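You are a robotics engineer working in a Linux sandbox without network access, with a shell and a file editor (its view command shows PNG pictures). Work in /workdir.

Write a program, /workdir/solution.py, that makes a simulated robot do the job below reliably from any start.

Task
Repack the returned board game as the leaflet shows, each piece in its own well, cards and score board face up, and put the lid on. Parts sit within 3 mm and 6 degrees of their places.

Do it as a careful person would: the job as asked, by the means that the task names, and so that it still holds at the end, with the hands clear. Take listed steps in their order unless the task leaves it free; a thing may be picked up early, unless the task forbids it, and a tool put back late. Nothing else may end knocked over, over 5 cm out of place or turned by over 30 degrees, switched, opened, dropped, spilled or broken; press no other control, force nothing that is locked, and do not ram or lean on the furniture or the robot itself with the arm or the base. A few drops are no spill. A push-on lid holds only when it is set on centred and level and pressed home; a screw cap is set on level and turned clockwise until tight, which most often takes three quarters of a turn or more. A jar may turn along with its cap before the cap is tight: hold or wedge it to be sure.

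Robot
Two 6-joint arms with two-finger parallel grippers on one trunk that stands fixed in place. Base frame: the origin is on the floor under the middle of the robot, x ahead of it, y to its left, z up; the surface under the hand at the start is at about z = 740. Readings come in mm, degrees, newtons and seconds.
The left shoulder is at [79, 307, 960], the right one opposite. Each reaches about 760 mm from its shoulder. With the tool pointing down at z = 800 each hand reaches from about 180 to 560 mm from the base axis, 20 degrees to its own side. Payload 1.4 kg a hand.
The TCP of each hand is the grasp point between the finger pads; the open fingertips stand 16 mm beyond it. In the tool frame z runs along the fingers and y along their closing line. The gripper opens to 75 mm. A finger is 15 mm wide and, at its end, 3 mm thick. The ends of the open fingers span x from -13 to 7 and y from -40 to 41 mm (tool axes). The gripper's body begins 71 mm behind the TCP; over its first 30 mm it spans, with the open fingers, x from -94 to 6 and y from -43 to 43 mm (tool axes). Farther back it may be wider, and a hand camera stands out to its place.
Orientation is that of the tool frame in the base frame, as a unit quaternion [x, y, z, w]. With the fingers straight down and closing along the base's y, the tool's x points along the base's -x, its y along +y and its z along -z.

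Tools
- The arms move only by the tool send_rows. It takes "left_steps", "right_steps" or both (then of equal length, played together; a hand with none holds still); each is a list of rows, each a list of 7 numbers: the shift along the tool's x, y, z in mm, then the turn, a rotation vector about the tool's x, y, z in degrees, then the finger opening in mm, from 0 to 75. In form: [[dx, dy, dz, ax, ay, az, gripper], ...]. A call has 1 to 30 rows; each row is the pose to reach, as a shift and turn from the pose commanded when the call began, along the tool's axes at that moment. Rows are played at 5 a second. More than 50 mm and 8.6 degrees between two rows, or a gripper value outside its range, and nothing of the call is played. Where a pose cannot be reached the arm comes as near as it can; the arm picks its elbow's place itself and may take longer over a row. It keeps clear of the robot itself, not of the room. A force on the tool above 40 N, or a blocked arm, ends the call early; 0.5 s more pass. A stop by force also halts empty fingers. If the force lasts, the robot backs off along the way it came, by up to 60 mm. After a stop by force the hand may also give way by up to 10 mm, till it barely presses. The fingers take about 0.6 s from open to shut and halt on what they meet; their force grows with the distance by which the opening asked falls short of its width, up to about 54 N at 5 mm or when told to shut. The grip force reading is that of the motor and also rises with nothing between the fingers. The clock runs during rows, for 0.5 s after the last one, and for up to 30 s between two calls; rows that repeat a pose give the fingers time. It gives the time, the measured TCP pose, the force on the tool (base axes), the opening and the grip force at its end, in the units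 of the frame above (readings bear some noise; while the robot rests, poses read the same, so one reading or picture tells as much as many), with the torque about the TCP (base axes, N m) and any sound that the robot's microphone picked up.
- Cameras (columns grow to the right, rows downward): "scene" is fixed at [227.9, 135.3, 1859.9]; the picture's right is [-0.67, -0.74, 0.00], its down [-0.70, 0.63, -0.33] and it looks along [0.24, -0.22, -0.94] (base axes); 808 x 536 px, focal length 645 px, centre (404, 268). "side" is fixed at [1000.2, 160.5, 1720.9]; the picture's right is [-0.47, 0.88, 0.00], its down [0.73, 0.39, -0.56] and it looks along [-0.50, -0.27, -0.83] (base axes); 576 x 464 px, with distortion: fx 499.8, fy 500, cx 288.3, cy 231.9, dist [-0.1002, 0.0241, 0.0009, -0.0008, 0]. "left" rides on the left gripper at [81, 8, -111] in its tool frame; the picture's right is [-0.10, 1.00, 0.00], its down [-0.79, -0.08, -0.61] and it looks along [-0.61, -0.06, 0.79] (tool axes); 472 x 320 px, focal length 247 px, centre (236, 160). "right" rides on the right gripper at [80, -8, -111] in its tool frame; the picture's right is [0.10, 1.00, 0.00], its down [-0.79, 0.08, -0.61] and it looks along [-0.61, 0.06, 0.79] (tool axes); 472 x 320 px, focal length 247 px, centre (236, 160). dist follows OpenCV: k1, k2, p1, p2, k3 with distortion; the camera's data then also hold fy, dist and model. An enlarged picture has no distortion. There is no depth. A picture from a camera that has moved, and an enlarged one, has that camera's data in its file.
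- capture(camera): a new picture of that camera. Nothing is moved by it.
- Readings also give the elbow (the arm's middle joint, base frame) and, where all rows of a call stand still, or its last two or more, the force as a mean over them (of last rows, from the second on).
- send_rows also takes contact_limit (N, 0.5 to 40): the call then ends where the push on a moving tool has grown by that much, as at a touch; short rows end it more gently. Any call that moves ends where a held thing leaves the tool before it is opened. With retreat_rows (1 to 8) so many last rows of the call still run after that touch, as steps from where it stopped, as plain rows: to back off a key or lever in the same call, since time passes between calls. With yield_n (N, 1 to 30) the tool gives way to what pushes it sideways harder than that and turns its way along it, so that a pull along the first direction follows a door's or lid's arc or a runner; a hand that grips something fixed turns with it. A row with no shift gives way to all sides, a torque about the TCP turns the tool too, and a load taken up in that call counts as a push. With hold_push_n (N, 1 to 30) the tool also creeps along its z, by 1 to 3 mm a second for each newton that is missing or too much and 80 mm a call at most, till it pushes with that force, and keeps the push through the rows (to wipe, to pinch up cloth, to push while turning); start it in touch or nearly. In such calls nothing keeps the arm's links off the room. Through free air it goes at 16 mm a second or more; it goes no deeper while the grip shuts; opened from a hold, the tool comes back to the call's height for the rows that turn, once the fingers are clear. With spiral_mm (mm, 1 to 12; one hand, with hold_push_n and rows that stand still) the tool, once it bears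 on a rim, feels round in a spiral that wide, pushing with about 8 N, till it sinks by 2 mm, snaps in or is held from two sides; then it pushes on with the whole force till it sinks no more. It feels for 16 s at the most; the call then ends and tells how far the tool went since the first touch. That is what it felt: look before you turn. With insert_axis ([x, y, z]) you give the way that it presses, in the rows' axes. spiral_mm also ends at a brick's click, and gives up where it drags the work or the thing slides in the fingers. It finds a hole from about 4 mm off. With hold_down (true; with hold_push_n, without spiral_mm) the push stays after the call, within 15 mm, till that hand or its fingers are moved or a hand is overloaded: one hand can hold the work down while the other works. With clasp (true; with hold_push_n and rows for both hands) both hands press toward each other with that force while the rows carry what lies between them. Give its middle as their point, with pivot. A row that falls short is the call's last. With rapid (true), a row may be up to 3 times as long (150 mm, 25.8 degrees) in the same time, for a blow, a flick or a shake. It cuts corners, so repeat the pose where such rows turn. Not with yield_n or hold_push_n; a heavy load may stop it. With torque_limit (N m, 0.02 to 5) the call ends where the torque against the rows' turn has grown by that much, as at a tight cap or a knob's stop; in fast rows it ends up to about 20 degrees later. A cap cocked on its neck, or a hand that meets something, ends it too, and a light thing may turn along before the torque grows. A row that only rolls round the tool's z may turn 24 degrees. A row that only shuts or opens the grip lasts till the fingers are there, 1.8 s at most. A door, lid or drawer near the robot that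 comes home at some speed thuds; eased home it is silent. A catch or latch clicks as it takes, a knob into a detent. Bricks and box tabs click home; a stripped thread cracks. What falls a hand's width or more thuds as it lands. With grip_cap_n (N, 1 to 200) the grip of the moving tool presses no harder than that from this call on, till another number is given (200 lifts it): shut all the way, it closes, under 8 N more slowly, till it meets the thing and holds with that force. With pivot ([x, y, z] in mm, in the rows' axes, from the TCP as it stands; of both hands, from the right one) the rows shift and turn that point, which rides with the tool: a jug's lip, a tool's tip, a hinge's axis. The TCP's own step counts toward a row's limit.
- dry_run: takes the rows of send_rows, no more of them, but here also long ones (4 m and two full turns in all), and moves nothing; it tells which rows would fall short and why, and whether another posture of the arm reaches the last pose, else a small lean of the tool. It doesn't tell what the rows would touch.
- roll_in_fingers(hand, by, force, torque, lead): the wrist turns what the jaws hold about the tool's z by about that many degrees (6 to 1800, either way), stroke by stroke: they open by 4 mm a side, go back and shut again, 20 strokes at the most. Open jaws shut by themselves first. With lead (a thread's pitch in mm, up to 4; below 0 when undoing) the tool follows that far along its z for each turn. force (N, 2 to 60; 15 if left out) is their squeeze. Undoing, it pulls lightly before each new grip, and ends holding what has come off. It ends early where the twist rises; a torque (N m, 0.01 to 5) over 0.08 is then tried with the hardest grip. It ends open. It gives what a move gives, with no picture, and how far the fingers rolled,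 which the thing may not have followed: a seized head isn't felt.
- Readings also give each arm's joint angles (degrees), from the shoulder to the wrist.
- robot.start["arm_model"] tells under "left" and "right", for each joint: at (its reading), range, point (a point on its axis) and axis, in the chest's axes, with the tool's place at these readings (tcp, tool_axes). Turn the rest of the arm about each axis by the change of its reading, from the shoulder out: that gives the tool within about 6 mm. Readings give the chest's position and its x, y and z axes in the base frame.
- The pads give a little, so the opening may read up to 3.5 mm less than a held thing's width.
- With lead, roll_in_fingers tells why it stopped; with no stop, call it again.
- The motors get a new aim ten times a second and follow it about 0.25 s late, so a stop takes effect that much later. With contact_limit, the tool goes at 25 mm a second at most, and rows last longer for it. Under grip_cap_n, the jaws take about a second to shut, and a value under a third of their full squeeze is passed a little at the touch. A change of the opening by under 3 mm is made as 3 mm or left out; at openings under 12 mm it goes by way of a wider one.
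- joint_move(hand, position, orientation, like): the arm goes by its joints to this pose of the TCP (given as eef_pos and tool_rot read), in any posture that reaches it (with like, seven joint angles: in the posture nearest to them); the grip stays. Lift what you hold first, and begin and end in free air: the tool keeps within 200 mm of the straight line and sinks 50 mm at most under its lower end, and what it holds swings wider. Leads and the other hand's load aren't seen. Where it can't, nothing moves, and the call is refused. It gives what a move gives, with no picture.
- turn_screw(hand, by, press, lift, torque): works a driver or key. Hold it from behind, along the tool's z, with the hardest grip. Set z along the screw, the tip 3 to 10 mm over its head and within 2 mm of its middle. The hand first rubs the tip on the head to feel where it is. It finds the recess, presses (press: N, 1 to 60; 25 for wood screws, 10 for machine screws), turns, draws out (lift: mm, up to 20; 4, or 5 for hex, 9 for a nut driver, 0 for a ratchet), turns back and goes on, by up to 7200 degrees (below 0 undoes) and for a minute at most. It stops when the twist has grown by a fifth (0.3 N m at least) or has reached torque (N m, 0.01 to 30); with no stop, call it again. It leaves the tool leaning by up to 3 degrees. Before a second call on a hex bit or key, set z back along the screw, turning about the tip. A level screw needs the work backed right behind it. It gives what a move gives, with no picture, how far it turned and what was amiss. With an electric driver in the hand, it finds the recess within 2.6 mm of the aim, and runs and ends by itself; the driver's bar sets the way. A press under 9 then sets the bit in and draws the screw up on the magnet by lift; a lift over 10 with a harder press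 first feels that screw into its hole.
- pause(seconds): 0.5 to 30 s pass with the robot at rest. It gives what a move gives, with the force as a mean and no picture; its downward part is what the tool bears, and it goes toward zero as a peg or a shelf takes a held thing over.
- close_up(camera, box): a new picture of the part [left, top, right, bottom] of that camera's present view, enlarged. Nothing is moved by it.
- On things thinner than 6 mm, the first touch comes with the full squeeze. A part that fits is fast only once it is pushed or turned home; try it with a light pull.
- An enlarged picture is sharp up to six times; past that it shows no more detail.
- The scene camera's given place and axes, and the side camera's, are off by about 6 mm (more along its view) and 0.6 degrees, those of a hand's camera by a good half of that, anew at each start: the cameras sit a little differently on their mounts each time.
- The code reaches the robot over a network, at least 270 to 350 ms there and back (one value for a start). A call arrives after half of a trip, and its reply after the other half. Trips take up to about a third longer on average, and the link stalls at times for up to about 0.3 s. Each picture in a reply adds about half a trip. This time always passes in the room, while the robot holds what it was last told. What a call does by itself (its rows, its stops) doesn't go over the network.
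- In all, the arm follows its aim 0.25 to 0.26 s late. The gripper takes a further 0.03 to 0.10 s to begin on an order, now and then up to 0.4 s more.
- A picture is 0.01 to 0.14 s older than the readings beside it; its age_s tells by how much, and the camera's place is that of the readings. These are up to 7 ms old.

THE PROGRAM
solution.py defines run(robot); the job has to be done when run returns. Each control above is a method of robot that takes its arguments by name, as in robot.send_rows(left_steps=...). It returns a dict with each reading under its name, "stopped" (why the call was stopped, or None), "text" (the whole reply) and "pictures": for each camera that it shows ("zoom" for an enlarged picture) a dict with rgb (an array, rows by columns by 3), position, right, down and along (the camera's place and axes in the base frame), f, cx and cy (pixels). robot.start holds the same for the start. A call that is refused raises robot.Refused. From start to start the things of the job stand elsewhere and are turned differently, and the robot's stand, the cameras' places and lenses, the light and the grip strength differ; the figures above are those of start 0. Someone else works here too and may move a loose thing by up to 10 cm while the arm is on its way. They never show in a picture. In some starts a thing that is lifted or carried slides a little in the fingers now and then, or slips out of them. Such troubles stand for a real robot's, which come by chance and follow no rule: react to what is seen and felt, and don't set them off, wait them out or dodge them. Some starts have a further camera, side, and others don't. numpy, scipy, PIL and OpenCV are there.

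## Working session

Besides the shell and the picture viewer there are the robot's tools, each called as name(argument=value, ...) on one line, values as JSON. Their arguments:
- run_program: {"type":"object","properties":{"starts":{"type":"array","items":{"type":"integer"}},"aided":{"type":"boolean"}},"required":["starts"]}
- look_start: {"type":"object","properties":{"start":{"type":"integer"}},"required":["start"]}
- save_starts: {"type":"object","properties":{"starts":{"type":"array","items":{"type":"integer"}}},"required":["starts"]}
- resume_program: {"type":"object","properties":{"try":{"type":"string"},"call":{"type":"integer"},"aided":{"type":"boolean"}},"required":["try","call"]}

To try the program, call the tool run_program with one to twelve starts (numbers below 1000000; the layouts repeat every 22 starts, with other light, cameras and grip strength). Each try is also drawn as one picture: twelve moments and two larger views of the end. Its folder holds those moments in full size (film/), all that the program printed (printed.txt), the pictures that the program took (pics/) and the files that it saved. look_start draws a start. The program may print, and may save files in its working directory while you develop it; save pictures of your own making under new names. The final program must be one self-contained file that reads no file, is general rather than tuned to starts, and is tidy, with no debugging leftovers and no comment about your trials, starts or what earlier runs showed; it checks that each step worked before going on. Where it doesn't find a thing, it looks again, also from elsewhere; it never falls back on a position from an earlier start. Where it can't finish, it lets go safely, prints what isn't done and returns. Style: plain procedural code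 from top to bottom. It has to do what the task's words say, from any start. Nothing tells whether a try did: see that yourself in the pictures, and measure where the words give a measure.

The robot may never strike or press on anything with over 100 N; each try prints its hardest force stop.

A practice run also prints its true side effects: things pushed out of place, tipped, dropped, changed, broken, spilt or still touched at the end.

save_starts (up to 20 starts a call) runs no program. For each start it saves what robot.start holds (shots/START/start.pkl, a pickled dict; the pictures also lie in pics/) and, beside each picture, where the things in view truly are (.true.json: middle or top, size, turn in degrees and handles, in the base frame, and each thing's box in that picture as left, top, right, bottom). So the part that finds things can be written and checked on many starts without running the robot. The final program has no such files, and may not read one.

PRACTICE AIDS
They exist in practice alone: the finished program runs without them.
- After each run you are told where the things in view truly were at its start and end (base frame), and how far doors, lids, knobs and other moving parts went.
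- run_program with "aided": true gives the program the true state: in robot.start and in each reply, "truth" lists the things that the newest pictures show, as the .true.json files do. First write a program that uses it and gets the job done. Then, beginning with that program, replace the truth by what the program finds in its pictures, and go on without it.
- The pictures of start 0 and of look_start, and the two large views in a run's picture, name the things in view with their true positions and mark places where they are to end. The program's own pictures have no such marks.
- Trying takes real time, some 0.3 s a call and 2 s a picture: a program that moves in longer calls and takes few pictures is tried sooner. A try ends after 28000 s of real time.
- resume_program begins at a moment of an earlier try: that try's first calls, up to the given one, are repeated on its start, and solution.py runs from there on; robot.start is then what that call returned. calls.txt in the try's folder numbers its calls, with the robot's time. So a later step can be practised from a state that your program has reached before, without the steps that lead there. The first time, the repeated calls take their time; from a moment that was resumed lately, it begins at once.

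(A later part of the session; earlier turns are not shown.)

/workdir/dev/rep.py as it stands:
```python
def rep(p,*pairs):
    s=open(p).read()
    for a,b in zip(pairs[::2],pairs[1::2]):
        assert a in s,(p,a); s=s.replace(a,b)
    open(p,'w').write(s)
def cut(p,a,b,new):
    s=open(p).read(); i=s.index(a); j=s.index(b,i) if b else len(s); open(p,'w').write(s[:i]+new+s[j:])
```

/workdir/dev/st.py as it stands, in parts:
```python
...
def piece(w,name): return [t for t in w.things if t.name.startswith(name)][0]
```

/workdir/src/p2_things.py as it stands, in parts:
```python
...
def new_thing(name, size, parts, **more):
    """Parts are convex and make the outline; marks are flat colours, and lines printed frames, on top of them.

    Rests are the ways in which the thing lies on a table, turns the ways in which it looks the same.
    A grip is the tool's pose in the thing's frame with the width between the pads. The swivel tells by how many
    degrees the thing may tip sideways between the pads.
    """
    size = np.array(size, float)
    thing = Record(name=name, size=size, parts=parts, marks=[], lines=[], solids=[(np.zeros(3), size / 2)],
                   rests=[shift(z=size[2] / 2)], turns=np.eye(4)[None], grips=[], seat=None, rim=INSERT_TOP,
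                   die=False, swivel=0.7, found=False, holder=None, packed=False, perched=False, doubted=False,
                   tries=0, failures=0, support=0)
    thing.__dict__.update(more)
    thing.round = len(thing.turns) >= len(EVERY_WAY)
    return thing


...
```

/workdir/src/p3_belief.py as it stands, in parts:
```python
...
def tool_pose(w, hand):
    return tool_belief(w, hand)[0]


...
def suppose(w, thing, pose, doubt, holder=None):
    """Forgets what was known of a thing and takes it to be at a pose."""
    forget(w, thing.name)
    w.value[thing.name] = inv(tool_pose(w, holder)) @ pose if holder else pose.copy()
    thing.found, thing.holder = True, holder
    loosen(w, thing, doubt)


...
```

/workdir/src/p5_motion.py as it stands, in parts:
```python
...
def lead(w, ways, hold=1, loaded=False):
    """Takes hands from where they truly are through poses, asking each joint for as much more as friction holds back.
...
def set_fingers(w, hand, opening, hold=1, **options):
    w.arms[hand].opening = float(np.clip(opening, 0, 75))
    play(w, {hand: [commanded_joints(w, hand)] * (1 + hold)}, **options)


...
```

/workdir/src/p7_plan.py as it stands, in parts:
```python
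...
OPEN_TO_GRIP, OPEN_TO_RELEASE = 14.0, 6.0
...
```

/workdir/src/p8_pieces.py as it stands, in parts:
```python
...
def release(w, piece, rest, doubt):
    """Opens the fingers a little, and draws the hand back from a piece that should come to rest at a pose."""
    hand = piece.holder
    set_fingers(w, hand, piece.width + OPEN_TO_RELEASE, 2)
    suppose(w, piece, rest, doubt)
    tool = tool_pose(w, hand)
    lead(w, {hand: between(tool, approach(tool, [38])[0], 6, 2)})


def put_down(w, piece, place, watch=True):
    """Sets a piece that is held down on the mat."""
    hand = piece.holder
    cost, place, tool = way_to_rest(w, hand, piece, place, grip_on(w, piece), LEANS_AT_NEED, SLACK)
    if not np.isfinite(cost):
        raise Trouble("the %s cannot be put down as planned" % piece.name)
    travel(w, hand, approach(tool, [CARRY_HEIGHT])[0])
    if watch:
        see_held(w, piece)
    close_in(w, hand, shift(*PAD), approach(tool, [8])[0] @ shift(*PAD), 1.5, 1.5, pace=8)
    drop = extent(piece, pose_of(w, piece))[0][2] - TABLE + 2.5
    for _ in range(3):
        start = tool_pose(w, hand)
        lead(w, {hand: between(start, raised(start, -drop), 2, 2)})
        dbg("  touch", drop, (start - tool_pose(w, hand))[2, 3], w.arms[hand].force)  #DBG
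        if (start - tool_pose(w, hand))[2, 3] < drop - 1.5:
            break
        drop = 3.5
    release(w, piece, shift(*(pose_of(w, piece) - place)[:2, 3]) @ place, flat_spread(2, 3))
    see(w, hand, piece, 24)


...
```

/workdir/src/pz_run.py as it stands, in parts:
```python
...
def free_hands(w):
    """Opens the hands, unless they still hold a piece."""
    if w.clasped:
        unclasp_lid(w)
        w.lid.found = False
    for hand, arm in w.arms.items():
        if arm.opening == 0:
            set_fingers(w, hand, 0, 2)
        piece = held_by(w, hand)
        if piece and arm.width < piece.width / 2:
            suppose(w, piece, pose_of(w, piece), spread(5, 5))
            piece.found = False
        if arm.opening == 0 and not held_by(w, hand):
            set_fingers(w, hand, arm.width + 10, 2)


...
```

```bash
cd /workdir; cat > dev/e.py <<'EOF'
from rep import *
rep('src/p8_pieces.py','''    set_fingers(w, hand, piece.width + OPEN_TO_RELEASE, 2)
    suppose(w, piece, rest, doubt)
''','''    suppose(w, piece, rest, doubt)
    set_fingers(w, hand, piece.width + OPEN_TO_RELEASE, 2)
''','''        drop = 3.5
    release(''','''        drop = 3.5
    # A hand that still pushes would spring onto the mat as it opens.
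    lead(w, {hand: [tool_pose(w, hand)]})
    release(''')
rep('src/pz_run.py','''        if arm.opening == 0:
            set_fingers(w, hand, 0, 2)
''','''        if abs(arm.width - arm.opening) > 3:
            set_fingers(w, hand, arm.opening, 2)
''')
rep('src/p2_things.py','tries=0, failures=0, support=0)','width=0, tries=0, failures=0, support=0)')
EOF
PYTHONPATH=dev python dev/e.py; cat src/p4_sight.py; sed -n 140,180p src/p2_things.py
```

```text
# ---------------------------------------------------------------- pictures

# Hue and its tolerance in degrees, and the saturations between which a colour comes to count.
COLOURS = {"red": (-10, 22, 0.2, 0.4), "orange": (-58, 16, 0.15, 0.35), "yellow": (-85, 13, 0.3, 0.55),
           "tan": (-68, 24, 0.1, 0.22), "green": (-147, 22, 0.4, 0.56), "teal": (160, 26, 0.15, 0.3),
           "blue": (136, 24, 0.2, 0.4), "purple": (61, 32, 0.07, 0.2)}
MAT_TINT, MAT_FROM_WHITE = np.array([-0.15, -0.29]), np.array([-0.21, -0.16])
# How red, green and blue change outwards across each kind of edge of the box.
BOX_CUES = np.array([[0.5, 0.5, 0], [-0.8, 0, 0.3], [-0.8, 0, 0.3], [0.7, 0.3, -0.6], [0.7, 0.3, -0.8]])


def chroma(rgb):
    logs = np.log(rgb + 8)
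    return logs[..., ::2] - logs[..., 1:2]


def likeness(view, rgb, colour):
    """How much each pixel looks like a colour, from 0 to 1."""
    from_mat = chroma(rgb) - view.tint
    tone = from_mat + MAT_FROM_WHITE
    saturation, level = norm(tone, axis=-1), rgb[..., 1] / view.level
    if colour == "mat":
        return ramp(norm(from_mat, axis=-1), 0.2, 0.11)
    if colour == "mint":
        pale = ramp(norm(tone - 1.4 * MAT_FROM_WHITE, axis=-1), 0.26, 0.18) * ramp(level, 1.1, 1.22)
        return np.maximum(pale, likeness(view, rgb, "green"))
    if colour == "white":
        return ramp(saturation, 0.24, 0.16) * ramp(level, 1.05, 1.3)
    if colour == "grey":
        return ramp(saturation, 0.22, 0.14) * ramp(level, 0.2, 0.35)
    if colour == "dark":
        return ramp(saturation, 0.4, 0.25) * ramp(level, 0.75, 0.55) * ramp(norm(from_mat, axis=-1), 0.08, 0.16)
    hue, tolerance, faint, clear = COLOURS[colour]
    off = np.abs(wrapped(np.arctan2(tone[..., 1], tone[..., 0]) - hue * DEG)) / DEG
    return ramp(saturation, faint, clear) * ramp(off, 1.4 * tolerance, 0.8 * tolerance)


def new_view(w, camera, picture):
    rgb = cv2.GaussianBlur(np.asarray(picture["rgb"], np.float32), (0, 0), 0.7)
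    view = Record(camera=camera, rgb=rgb, f=picture["f"], centre=np.array([picture["cx"], picture["cy"]]),
                  size=np.array(rgb.shape[1::-1]), joints=None)
    if camera in HANDS:
        joints = joints_for(camera, picture_pose(picture) @ inv(w.arms[camera].mount))
        view.joints = joints if np.isfinite(joints).all() else w.arms[camera].joints
        note_joints(w, camera, view.joints)
    sample = rgb[::4, ::4]
    tones = chroma(sample)
    mat = (norm(tones - MAT_TINT, axis=-1) < 0.17) & (sample[..., 1] > 50)
    if mat.mean() > 0.15:
        w.tints[camera] = np.median(tones[mat], 0), np.median(sample[mat, 1])
    view.tint, view.level = w.tints.get(camera, (MAT_TINT, 125.0))
    return view


def take_view(w, camera):
    return new_view(w, camera, w.robot.capture(camera=camera)["pictures"][camera])


def project(view, points):
    """Pixels of points given in the camera's frame."""
    return view.centre + view.f * points[..., :2] / np.maximum(points[..., 2:], 5)


def take_close_view(w, camera, points, margin):
    """An enlarged picture of the points and a margin in mm around them."""
    first = w.robot.start["pictures"][camera]
    size = np.array(first["rgb"].shape[1::-1])
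    local = carry(inv(camera_belief(w, camera)[0]), points)
    pixels = project(Record(f=first["f"], centre=np.array([first["cx"], first["cy"]])), local)
    low, high = np.clip(pixels.min(0), 0, size), np.clip(pixels.max(0), 0, size)
    share = max(1 / 6, ((high - low + 2 * margin * first["f"] / max(local[:, 2].mean(), 50)) / size).max())
    if share > 0.85:
        return take_view(w, camera)
    corner = np.clip((low + high - share * size) / 2, 0, size * (1 - share))
    reply = w.robot.close_up(camera=camera, box=np.r_[corner, corner + share * size].tolist())
    return new_view(w, camera, reply["pictures"]["zoom"])


def view_of(w, camera, thing, margin=8.0):
    return take_close_view(w, camera, carry(pose_of(w, thing), np.vstack([p for p, _ in thing.parts])), margin)


def sample(view, pixels):
    flat = (pixels.reshape(len(pixels), -1, 2) - 0.5).astype(np.float32)
    rgb = cv2.remap(view.rgb, flat, None, cv2.INTER_LINEAR, borderMode=cv2.BORDER_REPLICATE)
    return rgb.reshape(pixels.shape[:-1] + (3,))


def hull(pixels):
    """The indices of the corners of a convex outline, and the outward normals of its sides."""
    order = cv2.convexHull(pixels.astype(np.float32), returnPoints=False).ravel()
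    sides = np.roll(pixels[order], -1, 0) - pixels[order]
    return order, sides[:, ::-1] * (1, -1) / (norm(sides, axis=1)[:, None] + 1e-9)


def outside(pixels, outline):
    """How far pixels lie outside the convex outline of other pixels; below 0 inside it."""
    order, normals = hull(outline)
    return (pixels @ normals.T - (outline[order] * normals).sum(1)).max(-1)


def hand_outlines(w, view):
    """The outlines of the hands and arms that may hide something in a picture."""
    to_camera = inv(camera_belief(w, view.camera)[0])
    outlines = []
    for hand, arm in w.arms.items():
        if hand == view.camera or not (arm.parked or view.camera in HANDS):
            pieces = hand_pieces(arm.width)
            if hand != view.camera:
                links = inv(tool_at(hand, arm.joints)) @ link_poses(hand, arm.joints)
                pieces += [block(140, 120, 220) + (-56, 0, -210), block(100, 40, 40) + (50, 0, -118),
                           carry(links[1], block(80, 100, 330) + (0, 0, 132)), carry(links[2], block(320, 80, 90) + (122, 0, 50))]
            outlines += [project(view, carry(to_camera @ tool_pose(w, hand), piece)) for piece in pieces]
    return outlines


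def in_sight(view, pixels, outlines, margin):
    free = ((pixels > margin) & (pixels < view.size - margin)).all(-1)
    for outline in outlines:
        free &= outside(pixels, outline) > margin
    return free


def solids_of(w, things):
    """The blocks that make up things, as pairs of a pose and half sizes."""
    return [(pose @ shift(*middle), half) for thing in things if thing.found
            for pose in [pose_of(w, thing)] for middle, half in thing.solids]


def blocked(points, eye, solids):
    """Which points are hidden from an eye by solids."""
    hidden = np.zeros(len(points), bool)
    for pose, half in solids:
        local = carry(inv(pose), np.vstack([points, eye]))
        ray = local[-1] - local[:-1] + 1e-9
        a, b = (0.2 - half - local[:-1]) / ray, (half - 0.2 - local[:-1]) / ray
        enter, leave = np.minimum(a, b).max(1), np.maximum(a, b).min(1)
        hidden |= (leave > np.maximum(enter, 0)) & (enter < 1)
    return hidden


# ---------------------------------------------------------------- matching coloured shapes

def match(w, view, thing, poses, reach, facing=False, from_above=False, ground="mat"):
    """Slides a thing's coloured shape over a picture, level or facing the camera, by up to reach.

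    The poses share one place. Gives the best few pairs of a score from 0 to 1 and a pose.
    """
    camera = camera_belief(w, view.camera)[0]
    plane = shift(*poses[0][:3, 3])
    if facing:
        plane[:3, :3] = camera[:3, :3]
    else:
        plane[2, 3] = extent(thing, poses[0])[1][2] - thing.size.min() / 5
    eye = np.array([0, 0, 1e5]) if from_above else (inv(plane) @ camera)[:3, 3]
    cell = np.sqrt(thing.size[:2].prod()) / (9 if from_above else 24)
    cell = min(cell, 6.0 if from_above else 2.5)
    marks = [(points, colour) for points, colour in thing.marks if np.ptp(points[:, 0]) > 3 * cell]
    # Much else is grey, so a grey part tells only against the mat, and with the coloured part beside it.
    pale = any(colour == "grey" for _, colour in thing.parts)
    colours = [colour for colour in dict.fromkeys(colour for _, colour in thing.parts + marks)
               if colour and not (pale and colour == "grey" and ground != "mat")]
    shapes = []
    for pose in poses:
        parts = sorted(thing.parts, key=lambda part: -norm(carry(pose, part[0]).mean(0) - camera[:3, 3]))
        local = [(carry(inv(plane) @ pose, points), colour) for points, colour in parts + marks]
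        shapes.append([((eye + (p - eye) * eye[2] / (eye[2] - p[:, 2:]))[:, :2] / cell, colour) for p, colour in local])
    gap, ring = (1.5, 3.5) if from_above else (1, 5)
    half = int(min(max(np.abs(p).max() for shape in shapes for p, _ in shape), 120) + ring + 1)
    moves = (np.broadcast_to(reach, 2) / cell).astype(int) + 1
    grid = np.meshgrid(*[np.arange(-half - m, half + m + 1) * cell for m in moves], [0.0])
    points = carry(inv(camera) @ plane, np.stack(grid, -1)[:, :, 0])
    pixels = project(view, points)
    seen = in_sight(view, pixels, hand_outlines(w, view), 1) & (points[..., 2] > 20)
    if from_above:
        rgb = sample(view, pixels)
        view = Record(tint=view.tint, level=cv2.medianBlur(rgb[..., 1].astype(np.uint8), 41) + 1.0)
    else:
        blur = 0.4 * cell * view.f / norm(eye)
        rgb = sample(Record(rgb=cv2.GaussianBlur(view.rgb, (0, 0), blur)), pixels)
    glare = 0.5 * likeness(view, rgb, "white")
    layers = [likeness(view, rgb, colour) for colour in colours]
    backdrop = (1 - np.max(layers, 0)) * (likeness(view, rgb, "mat") if ground == "mat" else 1)
    layers = [np.maximum(layer, glare) for layer in layers]

    def total(layer, mask):
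        return cv2.matchTemplate((layer * seen).astype(np.float32), mask.astype(np.float32), cv2.TM_CCORR)

    scores = []
    for shape in shapes:
        labels = np.zeros((2 * half + 1, 2 * half + 1), np.uint8)
        for outline, colour in shape:
            corners = cv2.convexHull(np.round((outline + half) * 16).astype(np.int32))
            if colour:
                cv2.fillConvexPoly(labels, corners, 1 + colours.index(colour) if colour in colours else 255, shift=4)
            else:
                labels[(cv2.fillConvexPoly(labels * 0, corners, 1, shift=4) > 0) & (labels == 0)] = 255
        body = (labels > 0) & (labels < 255)
        distance = cv2.distanceTransform((labels == 0).astype(np.uint8), cv2.DIST_L2, 3)
        rim = (distance > gap) & (distance <= ring)
        inner = sum(total(layer, labels == 1 + k) for k, layer in enumerate(layers))
        if pale:
            inner *= ramp((total(layers[0], labels == 1) + 2) / (total(1, labels == 1) + 2), 0, 0.4)
        scores.append(inner / np.maximum(total(1, body), 0.4 * body.sum() + 1)
                      * total(backdrop, rim) / np.maximum(total(1, rim), 0.3 * rim.sum()))
    best, which = np.max(scores, 0), np.argmax(scores, 0)
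    matches = []
    for _ in range(4):
        row, column = np.unravel_index(best.argmax(), best.shape)
        move = plane[:3, :2] @ (np.array([column, row]) - moves) * cell
        matches.append((float(best[row, column]), shift(*move) @ poses[which[row, column]]))
        cv2.circle(best, (int(column), int(row)), int(thing.size[:2].min() / cell), 0, -1)
    return matches


# ---------------------------------------------------------------- fitting edges

def shows_top(view, pose, pixels_per_mm=2):
    """Whether a picture shows the print on a thing's top clearly."""
    distance = norm(pose[:3, 3])
    return view.f > pixels_per_mm * distance and -pose[:3, 2] @ pose[:3, 3] > 0.45 * distance


def outline_points(view, thing, pose):
    """Points on a thing's outline in its own frame, their outward normals in the picture, and their parts."""
    outlines = [project(view, carry(pose, points)) for points, _ in thing.parts + thing.lines]
    sharp = shows_top(view, pose, 2 if thing.size.max() < 100 else 0.8)
    if thing.die:
        # Glare may wash the pips out.
        rgb = sample(view, project(view, carry(pose, BETWEEN_PIPS))[None])
        sharp = sharp and (likeness(view, rgb, "red") + likeness(view, rgb, "mat")).mean() > 0.3
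    spacing = max(2.0, 0.06 * np.sqrt(thing.size[:2].prod()) * view.f / max(norm(pose[:3, 3]), 120) / 2)
    found = []
    for k, ((points, colour), outline) in enumerate(zip(thing.parts + thing.lines * int(sharp), outlines)):
        if colour is None:
            continue
        order, normals = hull(outline)
        ahead = np.roll(order, -1)
        ends = np.r_[0, np.cumsum(norm(outline[ahead] - outline[order], axis=1))]
        places = np.interp(np.linspace(0, ends[-1], int(np.clip(ends[-1] / spacing, 8, 500)), endpoint=False) + 0.5,
                           ends, np.arange(len(ends)))
        side = np.minimum(places.astype(int), len(order) - 1)
        samples = points[order[side]] + (places - side)[:, None] * (points[ahead[side]] - points[order[side]])
        pixels, keep = project(view, carry(pose, samples)), np.ones(len(samples), bool)
        if thing.die and thing.holder and len(thing.lines) > 3 and sharp:
            keep &= samples[:, 2] > 6
        for j, (other, other_colour) in enumerate(thing.parts):
            nearer = norm(carry(pose, other).mean(0)) < norm(carry(pose, points).mean(0))
            if j != k < len(thing.parts) and (nearer or other_colour == colour):
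                keep &= outside(pixels, outlines[j]) > -0.3
        found.append((samples[keep], normals[side[keep]], np.full(keep.sum(), k)))
    return [np.concatenate(column) for column in zip(*found)]


def box_points(view, box, pose):
    """The same for the edges of the box that stand out from where it is seen, with their kinds."""
    eye, points, out, kinds = inv(pose)[:3, 3], box.edges[:, :3], box.edges[:, 3:], box.kinds
    facing = ((eye - points) * out).sum(1) > 0
    keep = np.where((kinds == 1) | (kinds == 3), ~facing, facing | (kinds == 0))
    behind = points + (points - eye) * ((BOX_TOP - INSERT_TOP) / max(eye[2] - BOX_TOP, 1))
    keep &= (kinds != 2) | (np.abs(behind[:, :2]) < (BOX_X - 4, BOX_Y - 4)).all(1)
    keep &= ~blocked(points, eye, [(shift(*middle), half) for middle, half in box.solids])
    points, out = points[keep], out[keep]
    pixels = project(view, carry(pose, points))
    along = project(view, carry(pose, points + 0.5 * np.cross((0, 0, 1), out))) - pixels
    normals = along[:, ::-1] * (1, -1) / (norm(along, axis=1)[:, None] + 1e-9)
    normals *= np.sign(((project(view, carry(pose, points + 0.5 * out)) - pixels) * normals).sum(1))[:, None]
    return points, normals, kinds[keep]


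def edge_offsets(view, thing, pixels, normals, kinds, reach):
    """How far along its normal each point's edge lies, and how clear that edge is, from 0 to 1."""
    places = np.arange(-reach - 3, reach + 3.01, 0.5)
    line = pixels[:, None] + places[:, None] * normals[:, None]
    across = (normals[:, ::-1] * (1, -1))[:, None]
    profile = sum(sample(view, line + k * across) for k in (-1, 0, 1)) / 3
    inner, outer = profile[:, 4:-8] + 12, profile[:, 8:-4] + 12
    change, places = 2 * (outer - inner) / (outer + inner), places[6:-6]
    if thing.name == "box":
        strength = (change * BOX_CUES[kinds][:, None]).sum(-1)
    else:
        colours = np.array([colour for _, colour in thing.parts + thing.lines])[kinds]
        own, printed = np.zeros(profile.shape[:2]), colours == "white"
        for colour in set(colours):
            own[colours == colour] = likeness(view, profile[colours == colour], colour)
        for colour in {colour for _, colour in thing.marks} | ({"white"} if thing.name else set()):
            own = np.maximum(own, 0.6 * likeness(view, profile, colour))
        gate = np.clip(own[:, :-12] - own[:, 12:], 0, 1)
        strength = norm(change - 0.6 * change.mean(-1, keepdims=True), axis=-1) * (0.2 + 0.8 * gate)
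        within, beyond = inner.min(-1), outer.min(-1)
        strength[printed] = (2 * (within - beyond) / (within + beyond) * ramp(within / inner.max(-1), 0.35, 0.6))[printed]
    rows = np.arange(len(pixels))
    rank = np.minimum(strength, 0.3 + 0.2 * strength) * np.exp(-0.5 * (places / reach) ** 2)
    at = np.clip(rank.argmax(1), 1, len(places) - 2)
    clear = ramp(strength[rows, at], 0.04, 0.18)
    slope = ((outer - inner) * (change / (outer + inner))[rows, at][:, None]).sum(-1)
    for _ in range(4):
        at = np.clip(at - 1 + np.argmax([slope[rows, at + k] for k in (-1, 0, 1)], 0), 1, len(places) - 2)
    before, peak, after = (slope[rows, at + k] for k in (-1, 0, 1))
    return places[at] + 0.5 * np.clip(0.5 * (before - after) / np.minimum(before - 2 * peak + after, -1e-9), -1, 1), clear


def fit(w, view, thing, start=None, reach=2.5, need=0.45, surprise=np.inf):
    """Fits a thing's edges to a picture, looking up to reach mm aside, and gives the share that fits.

    The filter learns from it if that share is as large as needed. A fit that lies more spreads from what
    was expected than the surprise allows counts as none. The thing's support is the number of points that fit.
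    """
    camera, by_camera = camera_belief(w, view.camera)
    world, by_thing = belief(w, thing.name, thing.holder)
    expected = inv(camera) @ world
    slope = by_thing - adjoint(inv(expected)) @ by_camera
    prior = slope @ w.cov @ slope.T + np.diag(spread(0.08, 0.05) ** 2)
    pose = expected if start is None else inv(camera) @ start
    scale = view.f / max(norm(pose[:3, 3]), 120)
    outlines = hand_outlines(w, view) if thing.name else []
    solids = solids_of(w, [other for other in w.things if other is not thing and thing.name])
    tolerance, stride = max(1.0, 0.3 * scale), max(1.0, scale / 4)
    for pixels_aside in np.geomspace(max(reach * scale, 4), max(0.6 * scale, 2.5), 5):
        points, normals, kinds = (box_points if thing.name == "box" else outline_points)(view, thing, pose)
        local = carry(pose, points)
        pixels = project(view, local)
        keep = in_sight(view, pixels, outlines, max(3, scale)) & (local[:, 2] > 20)
        keep &= ~blocked(carry(camera, local), camera[:3, 3], solids)
        if keep.sum() < 12:
            thing.support = 0
            return 0.0
        points, normals, pixels, kinds = points[keep], normals[keep], pixels[keep], kinds[keep]
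        offsets, clear = edge_offsets(view, thing, pixels, normals * stride, kinds, pixels_aside / stride)
        targets, bias = (pixels * normals).sum(1) + offsets * stride, 0
        for _ in range(3):
            local = carry(pose, points)
            errors = targets - (project(view, local) * normals).sum(1)
            pull = np.c_[normals, -(normals * local[:, :2]).sum(1) / local[:, 2]] * view.f / local[:, 2:] @ pose[:3, :3]
            rows = np.c_[pull, np.cross(points, pull)]
            weights = clear / (1 + (4 * (errors - bias) / pixels_aside) ** 2) * min(1, 40 / len(points)) / (0.4 * tolerance) ** 2
            # Glare and blur shift all edges of one kind alike, so such a shift says little about the pose.
            members = (kinds[:, None] == np.arange(kinds.max() + 1)) * weights[:, None]
            means = (members / (members.sum(0) + (0.4 * tolerance) ** -2)).T
            bias, telling = (means @ errors)[kinds], (rows - (means @ rows)[kinds]).T * weights
            information, away = telling @ rows, as_step(inv(expected) @ pose)
            pose = pose @ as_pose(np.linalg.solve(information + inv(prior), telling @ errors - inv(prior) @ away))
    errors -= bias
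    step = as_step(inv(expected) @ pose)
    thing.support = np.sum((np.abs(errors) < tolerance) & (clear > 0.3)) * (step @ inv(prior) @ step < surprise ** 2)
    share = thing.support / len(points)
    dbg_fit(w, view, thing, locals())  #DBG
    if share >= need:
        learn(w, slope, prior, step, information)
    return share


    poses = pose @ thing.turns
    return poses[np.argmax((poses[:, :3, :3] * like[:3, :3]).sum((1, 2)))]


def extent(thing, pose):
    """The least and the greatest coordinates of a thing at a pose."""
    points = carry(pose, np.vstack([points for points, _ in thing.parts]))
    return points.min(0), points.max(0)


def rectangle_edge(x, y, z, half_x, half_y):
    """Points round a level rectangle, each with its outward direction."""
    rows = []
    for out, along, depth, length in (((1, 0), (0, 1), half_x, half_y), ((0, 1), (1, 0), half_y, half_x)):
        places = np.linspace(3 - length, length - 3, int(length / 2) + 1)
        rows += [(x + s * depth * out[0] + t * along[0], y + s * depth * out[1] + t * along[1], z,
                  s * out[0], s * out[1], 0) for s in (1, -1) for t in places]
    return np.array(rows)


def box_edges(pieces):
    """Edge points of the box, and their kinds: 0 a well's rim, 1 the wall's foot inside,
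    2 and 3 the wall's top inside and outside, 4 the wall's foot outside."""
    wells = []
    for piece in pieces[:-1]:
        low, high = extent(piece, piece.seat)
        (x, y, _), (half_x, half_y, _) = (low + high) / 2, (high - low) / 2 + WELL_GAP
        if piece.round and piece.seat[2, 2] > 0.5:
            angles = around(int(2 * half_x) + 4)
            out = np.c_[np.cos(angles), np.sin(angles), 0 * angles]
            wells.append(np.c_[out * half_x + (x, y, INSERT_TOP), out])
        else:
            wells.append(rectangle_edge(x, y, INSERT_TOP, half_x, half_y))
    groups = [np.vstack(wells)] + [rectangle_edge(0, 0, z, BOX_X - inset, BOX_Y - inset)
                                   for z, inset in ((INSERT_TOP, WALL), (BOX_TOP, WALL), (BOX_TOP, 0), (0, 0))]
    return np.vstack(groups), np.concatenate([np.full(len(group), k) for k, group in enumerate(groups)])
```

```bash
cd /workdir; sed -n 1,75p src/p5_motion.py; cat src/p7_plan.py; cat dev/build.py
```

```text
# ---------------------------------------------------------------- keeping clear

TABLE_SOLID = (shift(500, 0, TABLE - 100), np.array([2000.0, 2000, 100]))


def obstacles(w, but=()):
    things = [thing for thing in w.things if not thing.holder and not any(thing is other for other in but)]
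    return [TABLE_SOLID] + solids_of(w, things) + ([w.leaflet] if w.leaflet else [])


def gaps(points, solid):
    """How far points lie outside a solid; below 0 inside it."""
    pose, half = solid
    beyond = np.abs((points - pose[:3, 3]) @ pose[:3, :3]) - half
    return norm(np.maximum(beyond, 0), axis=-1) + np.minimum(beyond.max(-1), 0)


def clearance(poses, balls, solids):
    """For each pose, the least gap between the balls that ride on it and the solids."""
    points = carry(poses, balls[:, :3])
    middle = points.reshape(-1, 3).mean(0)
    size = norm(points - middle, axis=-1).max() + 100
    least = np.full(points.shape[:-2], 50.0)
    for solid in solids:
        if gaps(middle, solid) < size:
            least = np.minimum(least, (gaps(points, solid) - balls[:, 3]).min(-1))
    return least


def footprint(thing, spacing=8.0):
    """Points round the waist of a thing's bounding block, as balls of no size."""
    half, level = thing.size / 2, 10.0 if thing.name == "box" else 0.0
    xs, ys, zs = (np.linspace(-h, h, int(2 * h / spacing) + 2) for h in half)
    if thing.size[2] > thing.size[0]:
        return np.array([(x, y, z, 0) for x in xs[[0, -1]] for y in ys[[0, -1]] for z in zs])
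    return np.array([(x, y, level, 0) for x in xs for y in ys if x in xs[[0, -1]] or y in ys[[0, -1]]])


def held_by(w, hand):
    return next((piece for piece in w.pieces if piece.holder == hand), None)


def carried_balls(w, hand):
    """The hand and what it holds."""
    balls, piece = hand_points(w.arms[hand].width), held_by(w, hand)
    if piece:
        corners = np.vstack([footprint(piece, 20)[:, :3], block(*piece.size)])
        balls = np.vstack([balls, np.c_[carry(w.value[piece.name], corners), np.zeros(len(corners))]])
    return balls


# ---------------------------------------------------------------- moving

SLACK = 2.5
FRICTION = np.array([0.08, 0.36, 0.2, 0.42, 0.45, 0.45]) * DEG
DROOP = np.array([0, -0.05, -0.06, 0.03, 0, 0]) * DEG


def true_joints(w, hand, tool):
    return joints_for(hand, shift(*shoulder(hand)) @ inv(w.value[hand + " base"]) @ tool)


def strain(w, hand, tools, slack=0.0):
    """How awkward tool poses are for the arm: 0 if easy, inf if out of its reach."""
    joints = true_joints(w, hand, tools) - w.value[hand + " offset"]
    margin = np.nan_to_num(np.minimum(joints - JOINT_LOW, JOINT_HIGH - joints), nan=-1) / DEG
    room, spare = stand_gap(hand, tools), np.nan_to_num(spare_reach(joints))
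    cost = (ramp(margin, EASY_MARGIN, 4) ** 2).sum(-1) + ramp(room, 35, 15) ** 2 + 2 * ramp(spare, 40, 10) ** 2
    cost += 4 * ramp(spare, 11, 0)
    return np.where((margin.min(-1) > 4 - slack) & (room > 15 - slack) & (spare > 11 - 3.5 * slack), cost, np.inf)


def joints_to_command(w, hand, tool):
    """The joint angles to ask for, so that the tool truly comes to a pose."""
    joints = true_joints(w, hand, tool)


# ---------------------------------------------------------------- planning grips

REACH_IN = np.array([0.0, 12, 30, 52, 75])
OPEN_TO_GRIP, OPEN_TO_RELEASE = 14.0, 6.0
SPOTS = np.array([(x, y) for x in range(250, 540, 40) for y in range(-400, 401, 40)], float)
# By how many degrees a piece may lean when it is let go on the mat.
LEANS, LEANS_AT_NEED = (0, -8, 8, -15, 15), (0, -8, 8, -15, 15, -25, 25, -40, 40)


def approach(tools, distances, upright=False):
    """For each tool pose, poses on the way to it: from straight above, or else half along the fingers."""
    back = np.array([0, 0, 1.0]) - (0 if upright else 1) * tools[..., :3, 2]
    ways = np.repeat(tools[..., None, :, :], len(distances), -3)
    ways[..., :3, 3] += (back / norm(back, axis=-1, keepdims=True))[..., None, :] * np.array(distances)[:, None]
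    return ways


def best_way(w, hand, ways, opening, limits, extra=0.0, slack=0.0):
    """The least cost among ways of the tool, and that way's index.

    Each limit gives solids, the least gap that the hand must keep from them, and a gap that is ample.
    A plan that is under way is given some mm of slack.
    """
    costs = strain(w, hand, ways, slack).max(1) + 2 * (1 + ways[:, 0, 2, 2]) + extra
    balls, best = hand_points(min(opening, 75)), (np.inf, 0)
    for k in np.argsort(costs):
        cost = costs[k]
        for solids, least, ample in limits:
            if cost < best[0]:
                gap = clearance(ways[k], balls, solids).min()
                cost += 2 * ramp(gap, ample, least) ** 2 if gap > least - slack else np.inf
        best = min(best, (cost, k))
    return best


def box_limits(w, box, but):
    """The limits for a hand that reaches into the box: the insert, the walls, and the pieces in their wells."""
    packed = [(box @ piece.seat, piece.size / 2) for piece in w.pieces if piece.packed and piece is not but]
    middle, half = w.box.solids[0]
    return [([(box @ shift(*middle), half)] + packed, 0.5, 1),
            ([(box @ shift(*middle), half) for middle, half in box_walls(12)], 1, 5)]


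def opening_for(w, thing, pose, grip):
    return min(grip[1] + (OPEN_TO_RELEASE + 1 if is_in_box(w, pose) else OPEN_TO_GRIP), 75)


def way_to_thing(w, hand, thing, pose, grip, like=None, slack=0.0):
    """The cost of a grip on a thing at rest at a pose, and the best way round to take it."""
    poses = pose @ thing.turns
    tools = poses @ grip[0]
    limits = [([TABLE_SOLID, (pose, thing.size / 2 - 1)], 1, 1.1), (obstacles(w, [thing])[1:], 3, 18)]
    extra = 0 if like is None else np.nan_to_num(norm(true_joints(w, hand, tools) - like, axis=1))
    if is_in_box(w, pose):
        limits = [limits[0], (limits[1][0], 1, 1.1), *box_limits(w, pose_of(w, w.box), thing)]
    else:
        # The camera should not have to look through the box.
        shell = raised(pose_of(w, w.box), BOX_TOP / 2), w.box.size / 2 + 5
        extra = extra + 5 * blocked((tools @ w.value[hand])[:, :3, 3], pose[:3, 3], [shell])
    slack = max(slack, min(thing.failures / 2, SLACK - 0.5))
    cost, k = best_way(w, hand, approach(tools, REACH_IN), opening_for(w, thing, pose, grip), limits, extra, slack)
    return cost, poses[k]


def way_to_rest(w, hand, piece, place, grip, leans=LEANS, slack=0.0):
    """The cost of putting a piece down at a place with a grip, its pose there, and the tool's."""
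    best = (np.inf, place, None)
    for lean in leans:
        if abs(lean) / 4 < best[0]:
            leaning = grip[0] @ shift(*PAD) @ turn(Y, lean * DEG) @ shift(*-PAD)
            cost, pose = way_to_thing(w, hand, piece, place, (leaning, grip[1]), slack=slack)
            lift = TABLE - extent(piece, pose @ leaning @ inv(grip[0]))[0][2]
            best = cheapest(best, (cost + abs(lean) / 4, pose, raised(pose @ leaning, lift)))
    return best


def way_to_seat(w, hand, piece, grip, box, slack=0.0):
    """The cost of putting a piece into a box with a grip, and the pose in the box at which to let it go."""
    seats, opening = piece.seat @ piece.turns, grip[1] + OPEN_TO_RELEASE
    balls, depth = hand_points(opening), piece.rim - extent(piece, piece.seat)[0][2]
    # The fingertips stay above the insert, the nearer to it the shallower the well is.
    lowest = (carry(seats @ grip[0], balls[:, :3])[..., 2] - balls[:, 3]).min(1)
    drops = np.maximum(0, INSERT_TOP + np.clip(depth / 8, 1.2, 2) - lowest)
    seats[:, 2, 3] += drops
    tools = box @ seats @ grip[0]
    upright = -tools[:, 2, 2]
    fits = (upright > np.cos((26 + 4 * slack) * DEG)) & (depth - drops > 4 - slack / 2.5)
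    # The camera should see the piece over the box's wall.
    corners, eyes = carry(seats, block(*piece.size)) + (0, 0, 10), (seats @ grip[0] @ w.value[hand])[:, None, :3, 3]
    crossings = corners + (eyes - corners) * np.maximum(BOX_TOP - corners[..., 2:], 0) / (eyes - corners)[..., 2:]
    hidden = (np.abs(crossings[..., :2]) > (BOX_X - WALL, BOX_Y - WALL)).any(-1).mean(-1)
    extra = np.where(fits, 12 * (1 - upright) + 3 * hidden, np.inf)
    limits = box_limits(w, box, piece)
    if norm((box - pose_of(w, w.box))[:3]) < 5:
        limits.append((obstacles(w, [other for other in w.pieces if other.packed] + [piece, w.box]), 3, 18))
    cost, k = best_way(w, hand, approach(tools, REACH_IN[:4], True), opening, limits, extra, slack)
    return cost, seats[k]


def possible(options):
    """The options that can be done, cheapest first; each begins with its cost."""
    return sorted((option for option in options if np.isfinite(option[0])), key=lambda option: option[0])


def cheapest(*options):
    return min(options, key=lambda option: option[0])


def grips_on(w, piece):
    """The grips on a piece, with what they cost; in the box also those by the very fingertips.

    After failures the costs are shuffled, so that another grip gets its turn.
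    """
    backs = (0, 3, 5.5) if is_in_box(w, pose_of(w, piece)) else (0,)
    chance = np.random.default_rng(piece.failures)
    return [(back / 3 + chance.uniform(0, np.clip(piece.failures - 1, 0, 2)), (pose @ shift(z=-back), width))
            for back in backs for pose, width in piece.grips]


def ways_in(w, piece, box):
    return possible((cost + way_to_seat(w, hand, piece, grip, box)[0], hand, grip)
                    for hand in HANDS for cost, grip in grips_on(w, piece))


def direct_plan(w, piece, pose, entries):
    """The cost, the hand and the grip with which a piece best goes from a pose into its well."""
    best = (np.inf, None, None)
    for cost, hand, grip in entries:
        if cost < best[0]:
            best = cheapest(best, (cost + way_to_thing(w, hand, piece, pose, grip)[0], hand, grip))
    return best


def free_spots(w, thing, keep_clear=()):
    """Places on the mat with room for a thing, each with a cost that grows as the room shrinks."""
    points = np.c_[SPOTS, np.full(len(SPOTS), TABLE + 8)]
    solids = obstacles(w, [thing])[1:] + list(keep_clear)
    room = np.min([gaps(points, solid) for solid in solids], 0) - thing.size.max() / 2
    cost = np.where(room > 18, 2 * ramp(room, 70, 18) ** 2, np.inf) + norm(SPOTS - pose_of(w, thing)[:2, 3], axis=1) / 600
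    return possible(zip(cost, SPOTS))


def resting_plans(w, piece, hand, grip, rest, taker, keep_clear=(), leans=LEANS):
    """Where a hand could put a piece down for the hand that takes it next: the cost and the pose of the best few places."""
    tilts = np.degrees(np.arccos(np.clip(-(rest @ piece.turns @ grip[0])[:, 2, 2], -1, 1)))
    if tilts.min() > 60 + max(leans):
        return []
    spots = [(cost + max(abs(norm(spot - shoulder(either)[:2]) - 360) for either in (hand, taker)) / 120, spot)
             for cost, spot in free_spots(w, piece, keep_clear)]
    return possible((cost + way[0], way[1]) for cost, spot in possible(spots)[:6]
                    for pose in lying_ways(piece, rest, spot, 0.5 * piece.size.max(), 45 * DEG)
                    for way in [way_to_rest(w, hand, piece, pose, grip, leans)])


def staging_plan(w, piece, entries, keep_clear=()):
    """The cost, the hand, the grip and the pose for setting a piece down where it is easily put into its well."""
    pose = pose_of(w, piece)
    picks = possible((cost + way_to_thing(w, hand, piece, pose, grip)[0], hand, grip)
                     for hand in HANDS for cost, grip in grips_on(w, piece))
    best = (np.inf, None, None, None)
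    for wrong_way, rest in possible((12 * round(tipping(piece, rest, piece.seat) / (90 * DEG)), rest) for rest in piece.rests):
        for first, hand, grip in picks:
            if first + wrong_way >= best[0]:
                break
            taker = cheapest((np.inf, hand), *((cost + 2 * (other != hand), other) for cost, other, _ in entries))[1]
            for second, place in (plan for taker in dict.fromkeys((taker, hand))
                                  for plan in resting_plans(w, piece, hand, grip, rest, taker, keep_clear)[:10]):
                if first + second + wrong_way < best[0]:
                    third = wrong_way or min(direct_plan(w, piece, place, entries)[0], 8)
                    best = cheapest(best, (first + second + third, hand, grip, place))
    return best
import sys,glob,re
final='final' in sys.argv
src=''.join(open(f).read() for f in sorted(glob.glob('/workdir/src/p*.py')))
if final: src=''.join(l for l in src.splitlines(True) if '#DBG' not in l)
else: src+='\n\n'+open('/workdir/dev/dbg.py').read()
src=src.rstrip()+'\n'
for a in sys.argv[1:]:
    if a.endswith('.py'): src+='\n\n'+open(a).read()
for a in sys.argv[1:]:
    if re.fullmatch(r'\d+(_\d+)?:\d+',a):
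        r,n=a.split(':'); n=int(n); r,_,s=r.partition('_'); d=glob.glob('/workdir/runs/%03d_start%s'%(int(r),s or '*'))[0]; src+='_D.resume=(%r,%d)\n'%(d,n); print(d)
open('/workdir/solution.py','w').write(src)
print(len(src.splitlines()),'lines')
```

```bash
cd /workdir; grep -n "cards" dev/*.py dev/*.sh | cut -c1-160 | head -20; python dev/build.py final; awk 'length>120{print FILENAME": "FNR": "length}' solution.py | wc -l; awk 'length>120{print FNR": "$0}' solution.py; python -m pyflakes solution.py 2>&1 | head; python - <<'EOF'
import ast,re
s=open('/workdir/solution.py').read()
t=ast.parse(s)
names=[]
for n in t.body:
    if isinstance(n,(ast.FunctionDef,ast.ClassDef)): names.append(n.name)
    elif isinstance(n,ast.Assign):
        for x in ast.walk(n.targets[0]):
            if isinstance(x,ast.Name): names.append(x.id)
    elif isinstance(n,(ast.Import,ast.ImportFrom)):
        names+= [a.asname or a.name for a in n.names]
for n in names:
    if len(re.findall(r'\b'+n+r'\b',s))<2: print('unused',n)
# unused params / locals
for f in ast.walk(t):
    if isinstance(f,ast.FunctionDef):
        loads={x.id for x in ast.walk(f) if isinstance(x,ast.Name) and isinstance(x.ctx,ast.Load)}
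        stores={x.id for x in ast.walk(f) if isinstance(x,ast.Name) and isinstance(x.ctx,ast.Store)}|{a.arg for a in f.args.args}
        u=stores-loads-{'_'}
        if u: print(f.name,u)
attrs_s={x.attr for x in ast.walk(t) if isinstance(x,ast.Attribute) and isinstance(x.ctx,ast.Store)}
attrs_l={x.attr for x in ast.walk(t) if isinstance(x,ast.Attribute) and isinstance(x.ctx,ast.Load)}
print(attrs_s-attrs_l)
EOF
```

```text
dev/fake.py:12:        key={'cards':'pack'}.get(t.name.split()[-1],t.name.split()[-1]); x=[x for x in L if x['name'].endswith(key)][0]; L.remove(x)
dev/o3.py:20:        key={'cards':'pack'}.get(t.name.split()[-1],t.name.split()[-1])
2495 lines
29
281:     parts = [(lathe([(18, 5.6), (18, 11.8), (16.8, 13)]), "yellow"), (lathe([(17, -13), (17.8, -12), (17.8, 5.6)]), "grey")]
320:                      lines=[stripes[0], stripes[3]], seat=shift(0, 32, 38), rim=FENCE_TOP, grips=grips(3.5, [(0, 50), (180, 50)]))
325:     return new_thing("lid", LID_SIZE, [(block(*LID_SIZE), "teal"), (block(226, 156, 0) + (0, 0, 16), "tan")], marks=marks,
335:                   ((s * 104, 32, 34), (3, 31, 12)), ((s * 98, 3.8, 34), (8, 2.6, 12)), ((s * 98, 60.2, 34), (8, 2.6, 12))]
343:     walls = [(x, s * (BOX_Y - 1), 0) for s in (1, -1) for x in (-60, 0, 60)] + [(s * (BOX_X - 1), -35, 90) for s in (1, -1)]
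661:                            carry(links[1], block(80, 100, 330) + (0, 0, 132)), carry(links[2], block(320, 80, 90) + (122, 0, 50))]
840:         strength[printed] = (2 * (within - beyond) / (within + beyond) * ramp(within / inner.max(-1), 0.35, 0.6))[printed]
849:     return places[at] + 0.5 * np.clip(0.5 * (before - after) / np.minimum(before - 2 * peak + after, -1e-9), -1, 1), clear
885:             weights = clear / (1 + (4 * (errors - bias) / pixels_aside) ** 2) * min(1, 40 / len(points)) / (0.4 * tolerance) ** 2
994:         rows = {hand + "_steps": [(as_step(inv(w.arms[hand].command) @ pose) / spread(1, 1)).tolist() + [w.arms[hand].opening]
1163: TILTS = [turn(Z, way) @ turn(Y, tilt * DEG) @ turn(Z, -way) for tilt, count in ((0, 1), (18, 6), (36, 9)) for way in around(count)]
1239:              for score, pose in match(w, view, thing, lying_ways(thing, rest, WORK_MIDDLE, 20), WORK_HALF, from_above=True)
1255:         matches = [(score, pose) for score, pose in matches if score > (0.4 if large else 0.56) and not is_taken(w, pose[:3, 3])]
1406:                for other in w.pieces if other.found and other is not piece for points, colour in other.parts + other.marks
1432:         starts = [match(w, view, piece, shift(*pose[:3, 3]) @ tilt @ level, 14, True, ground="any")[0][1] for tilt in TILTS]
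1643:     cost = np.where(room > 18, 2 * ramp(room, 70, 18) ** 2, np.inf) + norm(SPOTS - pose_of(w, thing)[:2, 3], axis=1) / 600
1648:     """Where a hand could put a piece down for the hand that takes it next: the cost and the pose of the best few places."""
1665:     for wrong_way, rest in possible((12 * round(tipping(piece, rest, piece.seat) / (90 * DEG)), rest) for rest in piece.rests):
1696:         loosen(w, thing, (flat_spread if on_mat else spread)(max(2, norm(moved[:3]) - 8), max(3, norm(moved[3:]) / DEG - 8)))
1830:         if (np.isfinite(strain(w, hand, ways, slack)).all() and clearance(ways[0], balls, solids_of(w, held)).min() > -0.5
1843:     """Tool poses in a thing's frame with the fingertips on its top: at its middle, or by an inset within its near edges."""
2006:     plans = possible(plan for rest in piece.rests for plan in resting_plans(w, piece, hand, grip, rest, hand, (), LEANS_AT_NEED))
2195:             if np.isfinite(cost) and clearance(tools[:2], hand_points(75), solids_of(w, [w.box]) + [w.leaflet]).min() > 8:
2205:     fingers = np.array([pose @ shift(z=-6) for pose, _ in grips(0, [(yaw, 0) for yaw in range(0, 360, 20)], (0, 20, 35, 50))])
2232:         places = [(np.hypot(x - 490, abs(y) - 350) / 100, (x, y)) for x, y in product(range(430, 581, 30), range(-420, 421, 70))]
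2235:     ways = (ground_way(start, place, spin * (abs(spin) < 12 * DEG), timing) for _, place in places for timing in LID_TIMINGS)
2314:         lead(w, {hand: between(tool_pose(w, hand), move(side) @ tool_pose(w, hand), 4, 2) for hand, side in HANDS.items()})
2332:     for steps in ([((-2, gap), (COCK_X, COCK_Y)), ((-3.5, gap), (0, COCK_Y))], [((1, -2), (0, COCK_Y)), ((1, -4), (0, 0))]):
2376:     plans = [(*best_way(w, hand, approach(lid @ np.array(top_grips(w.lid)), REACH_IN), 75, [(obstacles(w, w.things), 3, 18)]), hand)
python3.13: No module named pyflakes
unused run
search_near {'score'}
opening_for {'thing'}
place_box {'cost'}
{'force'}
```

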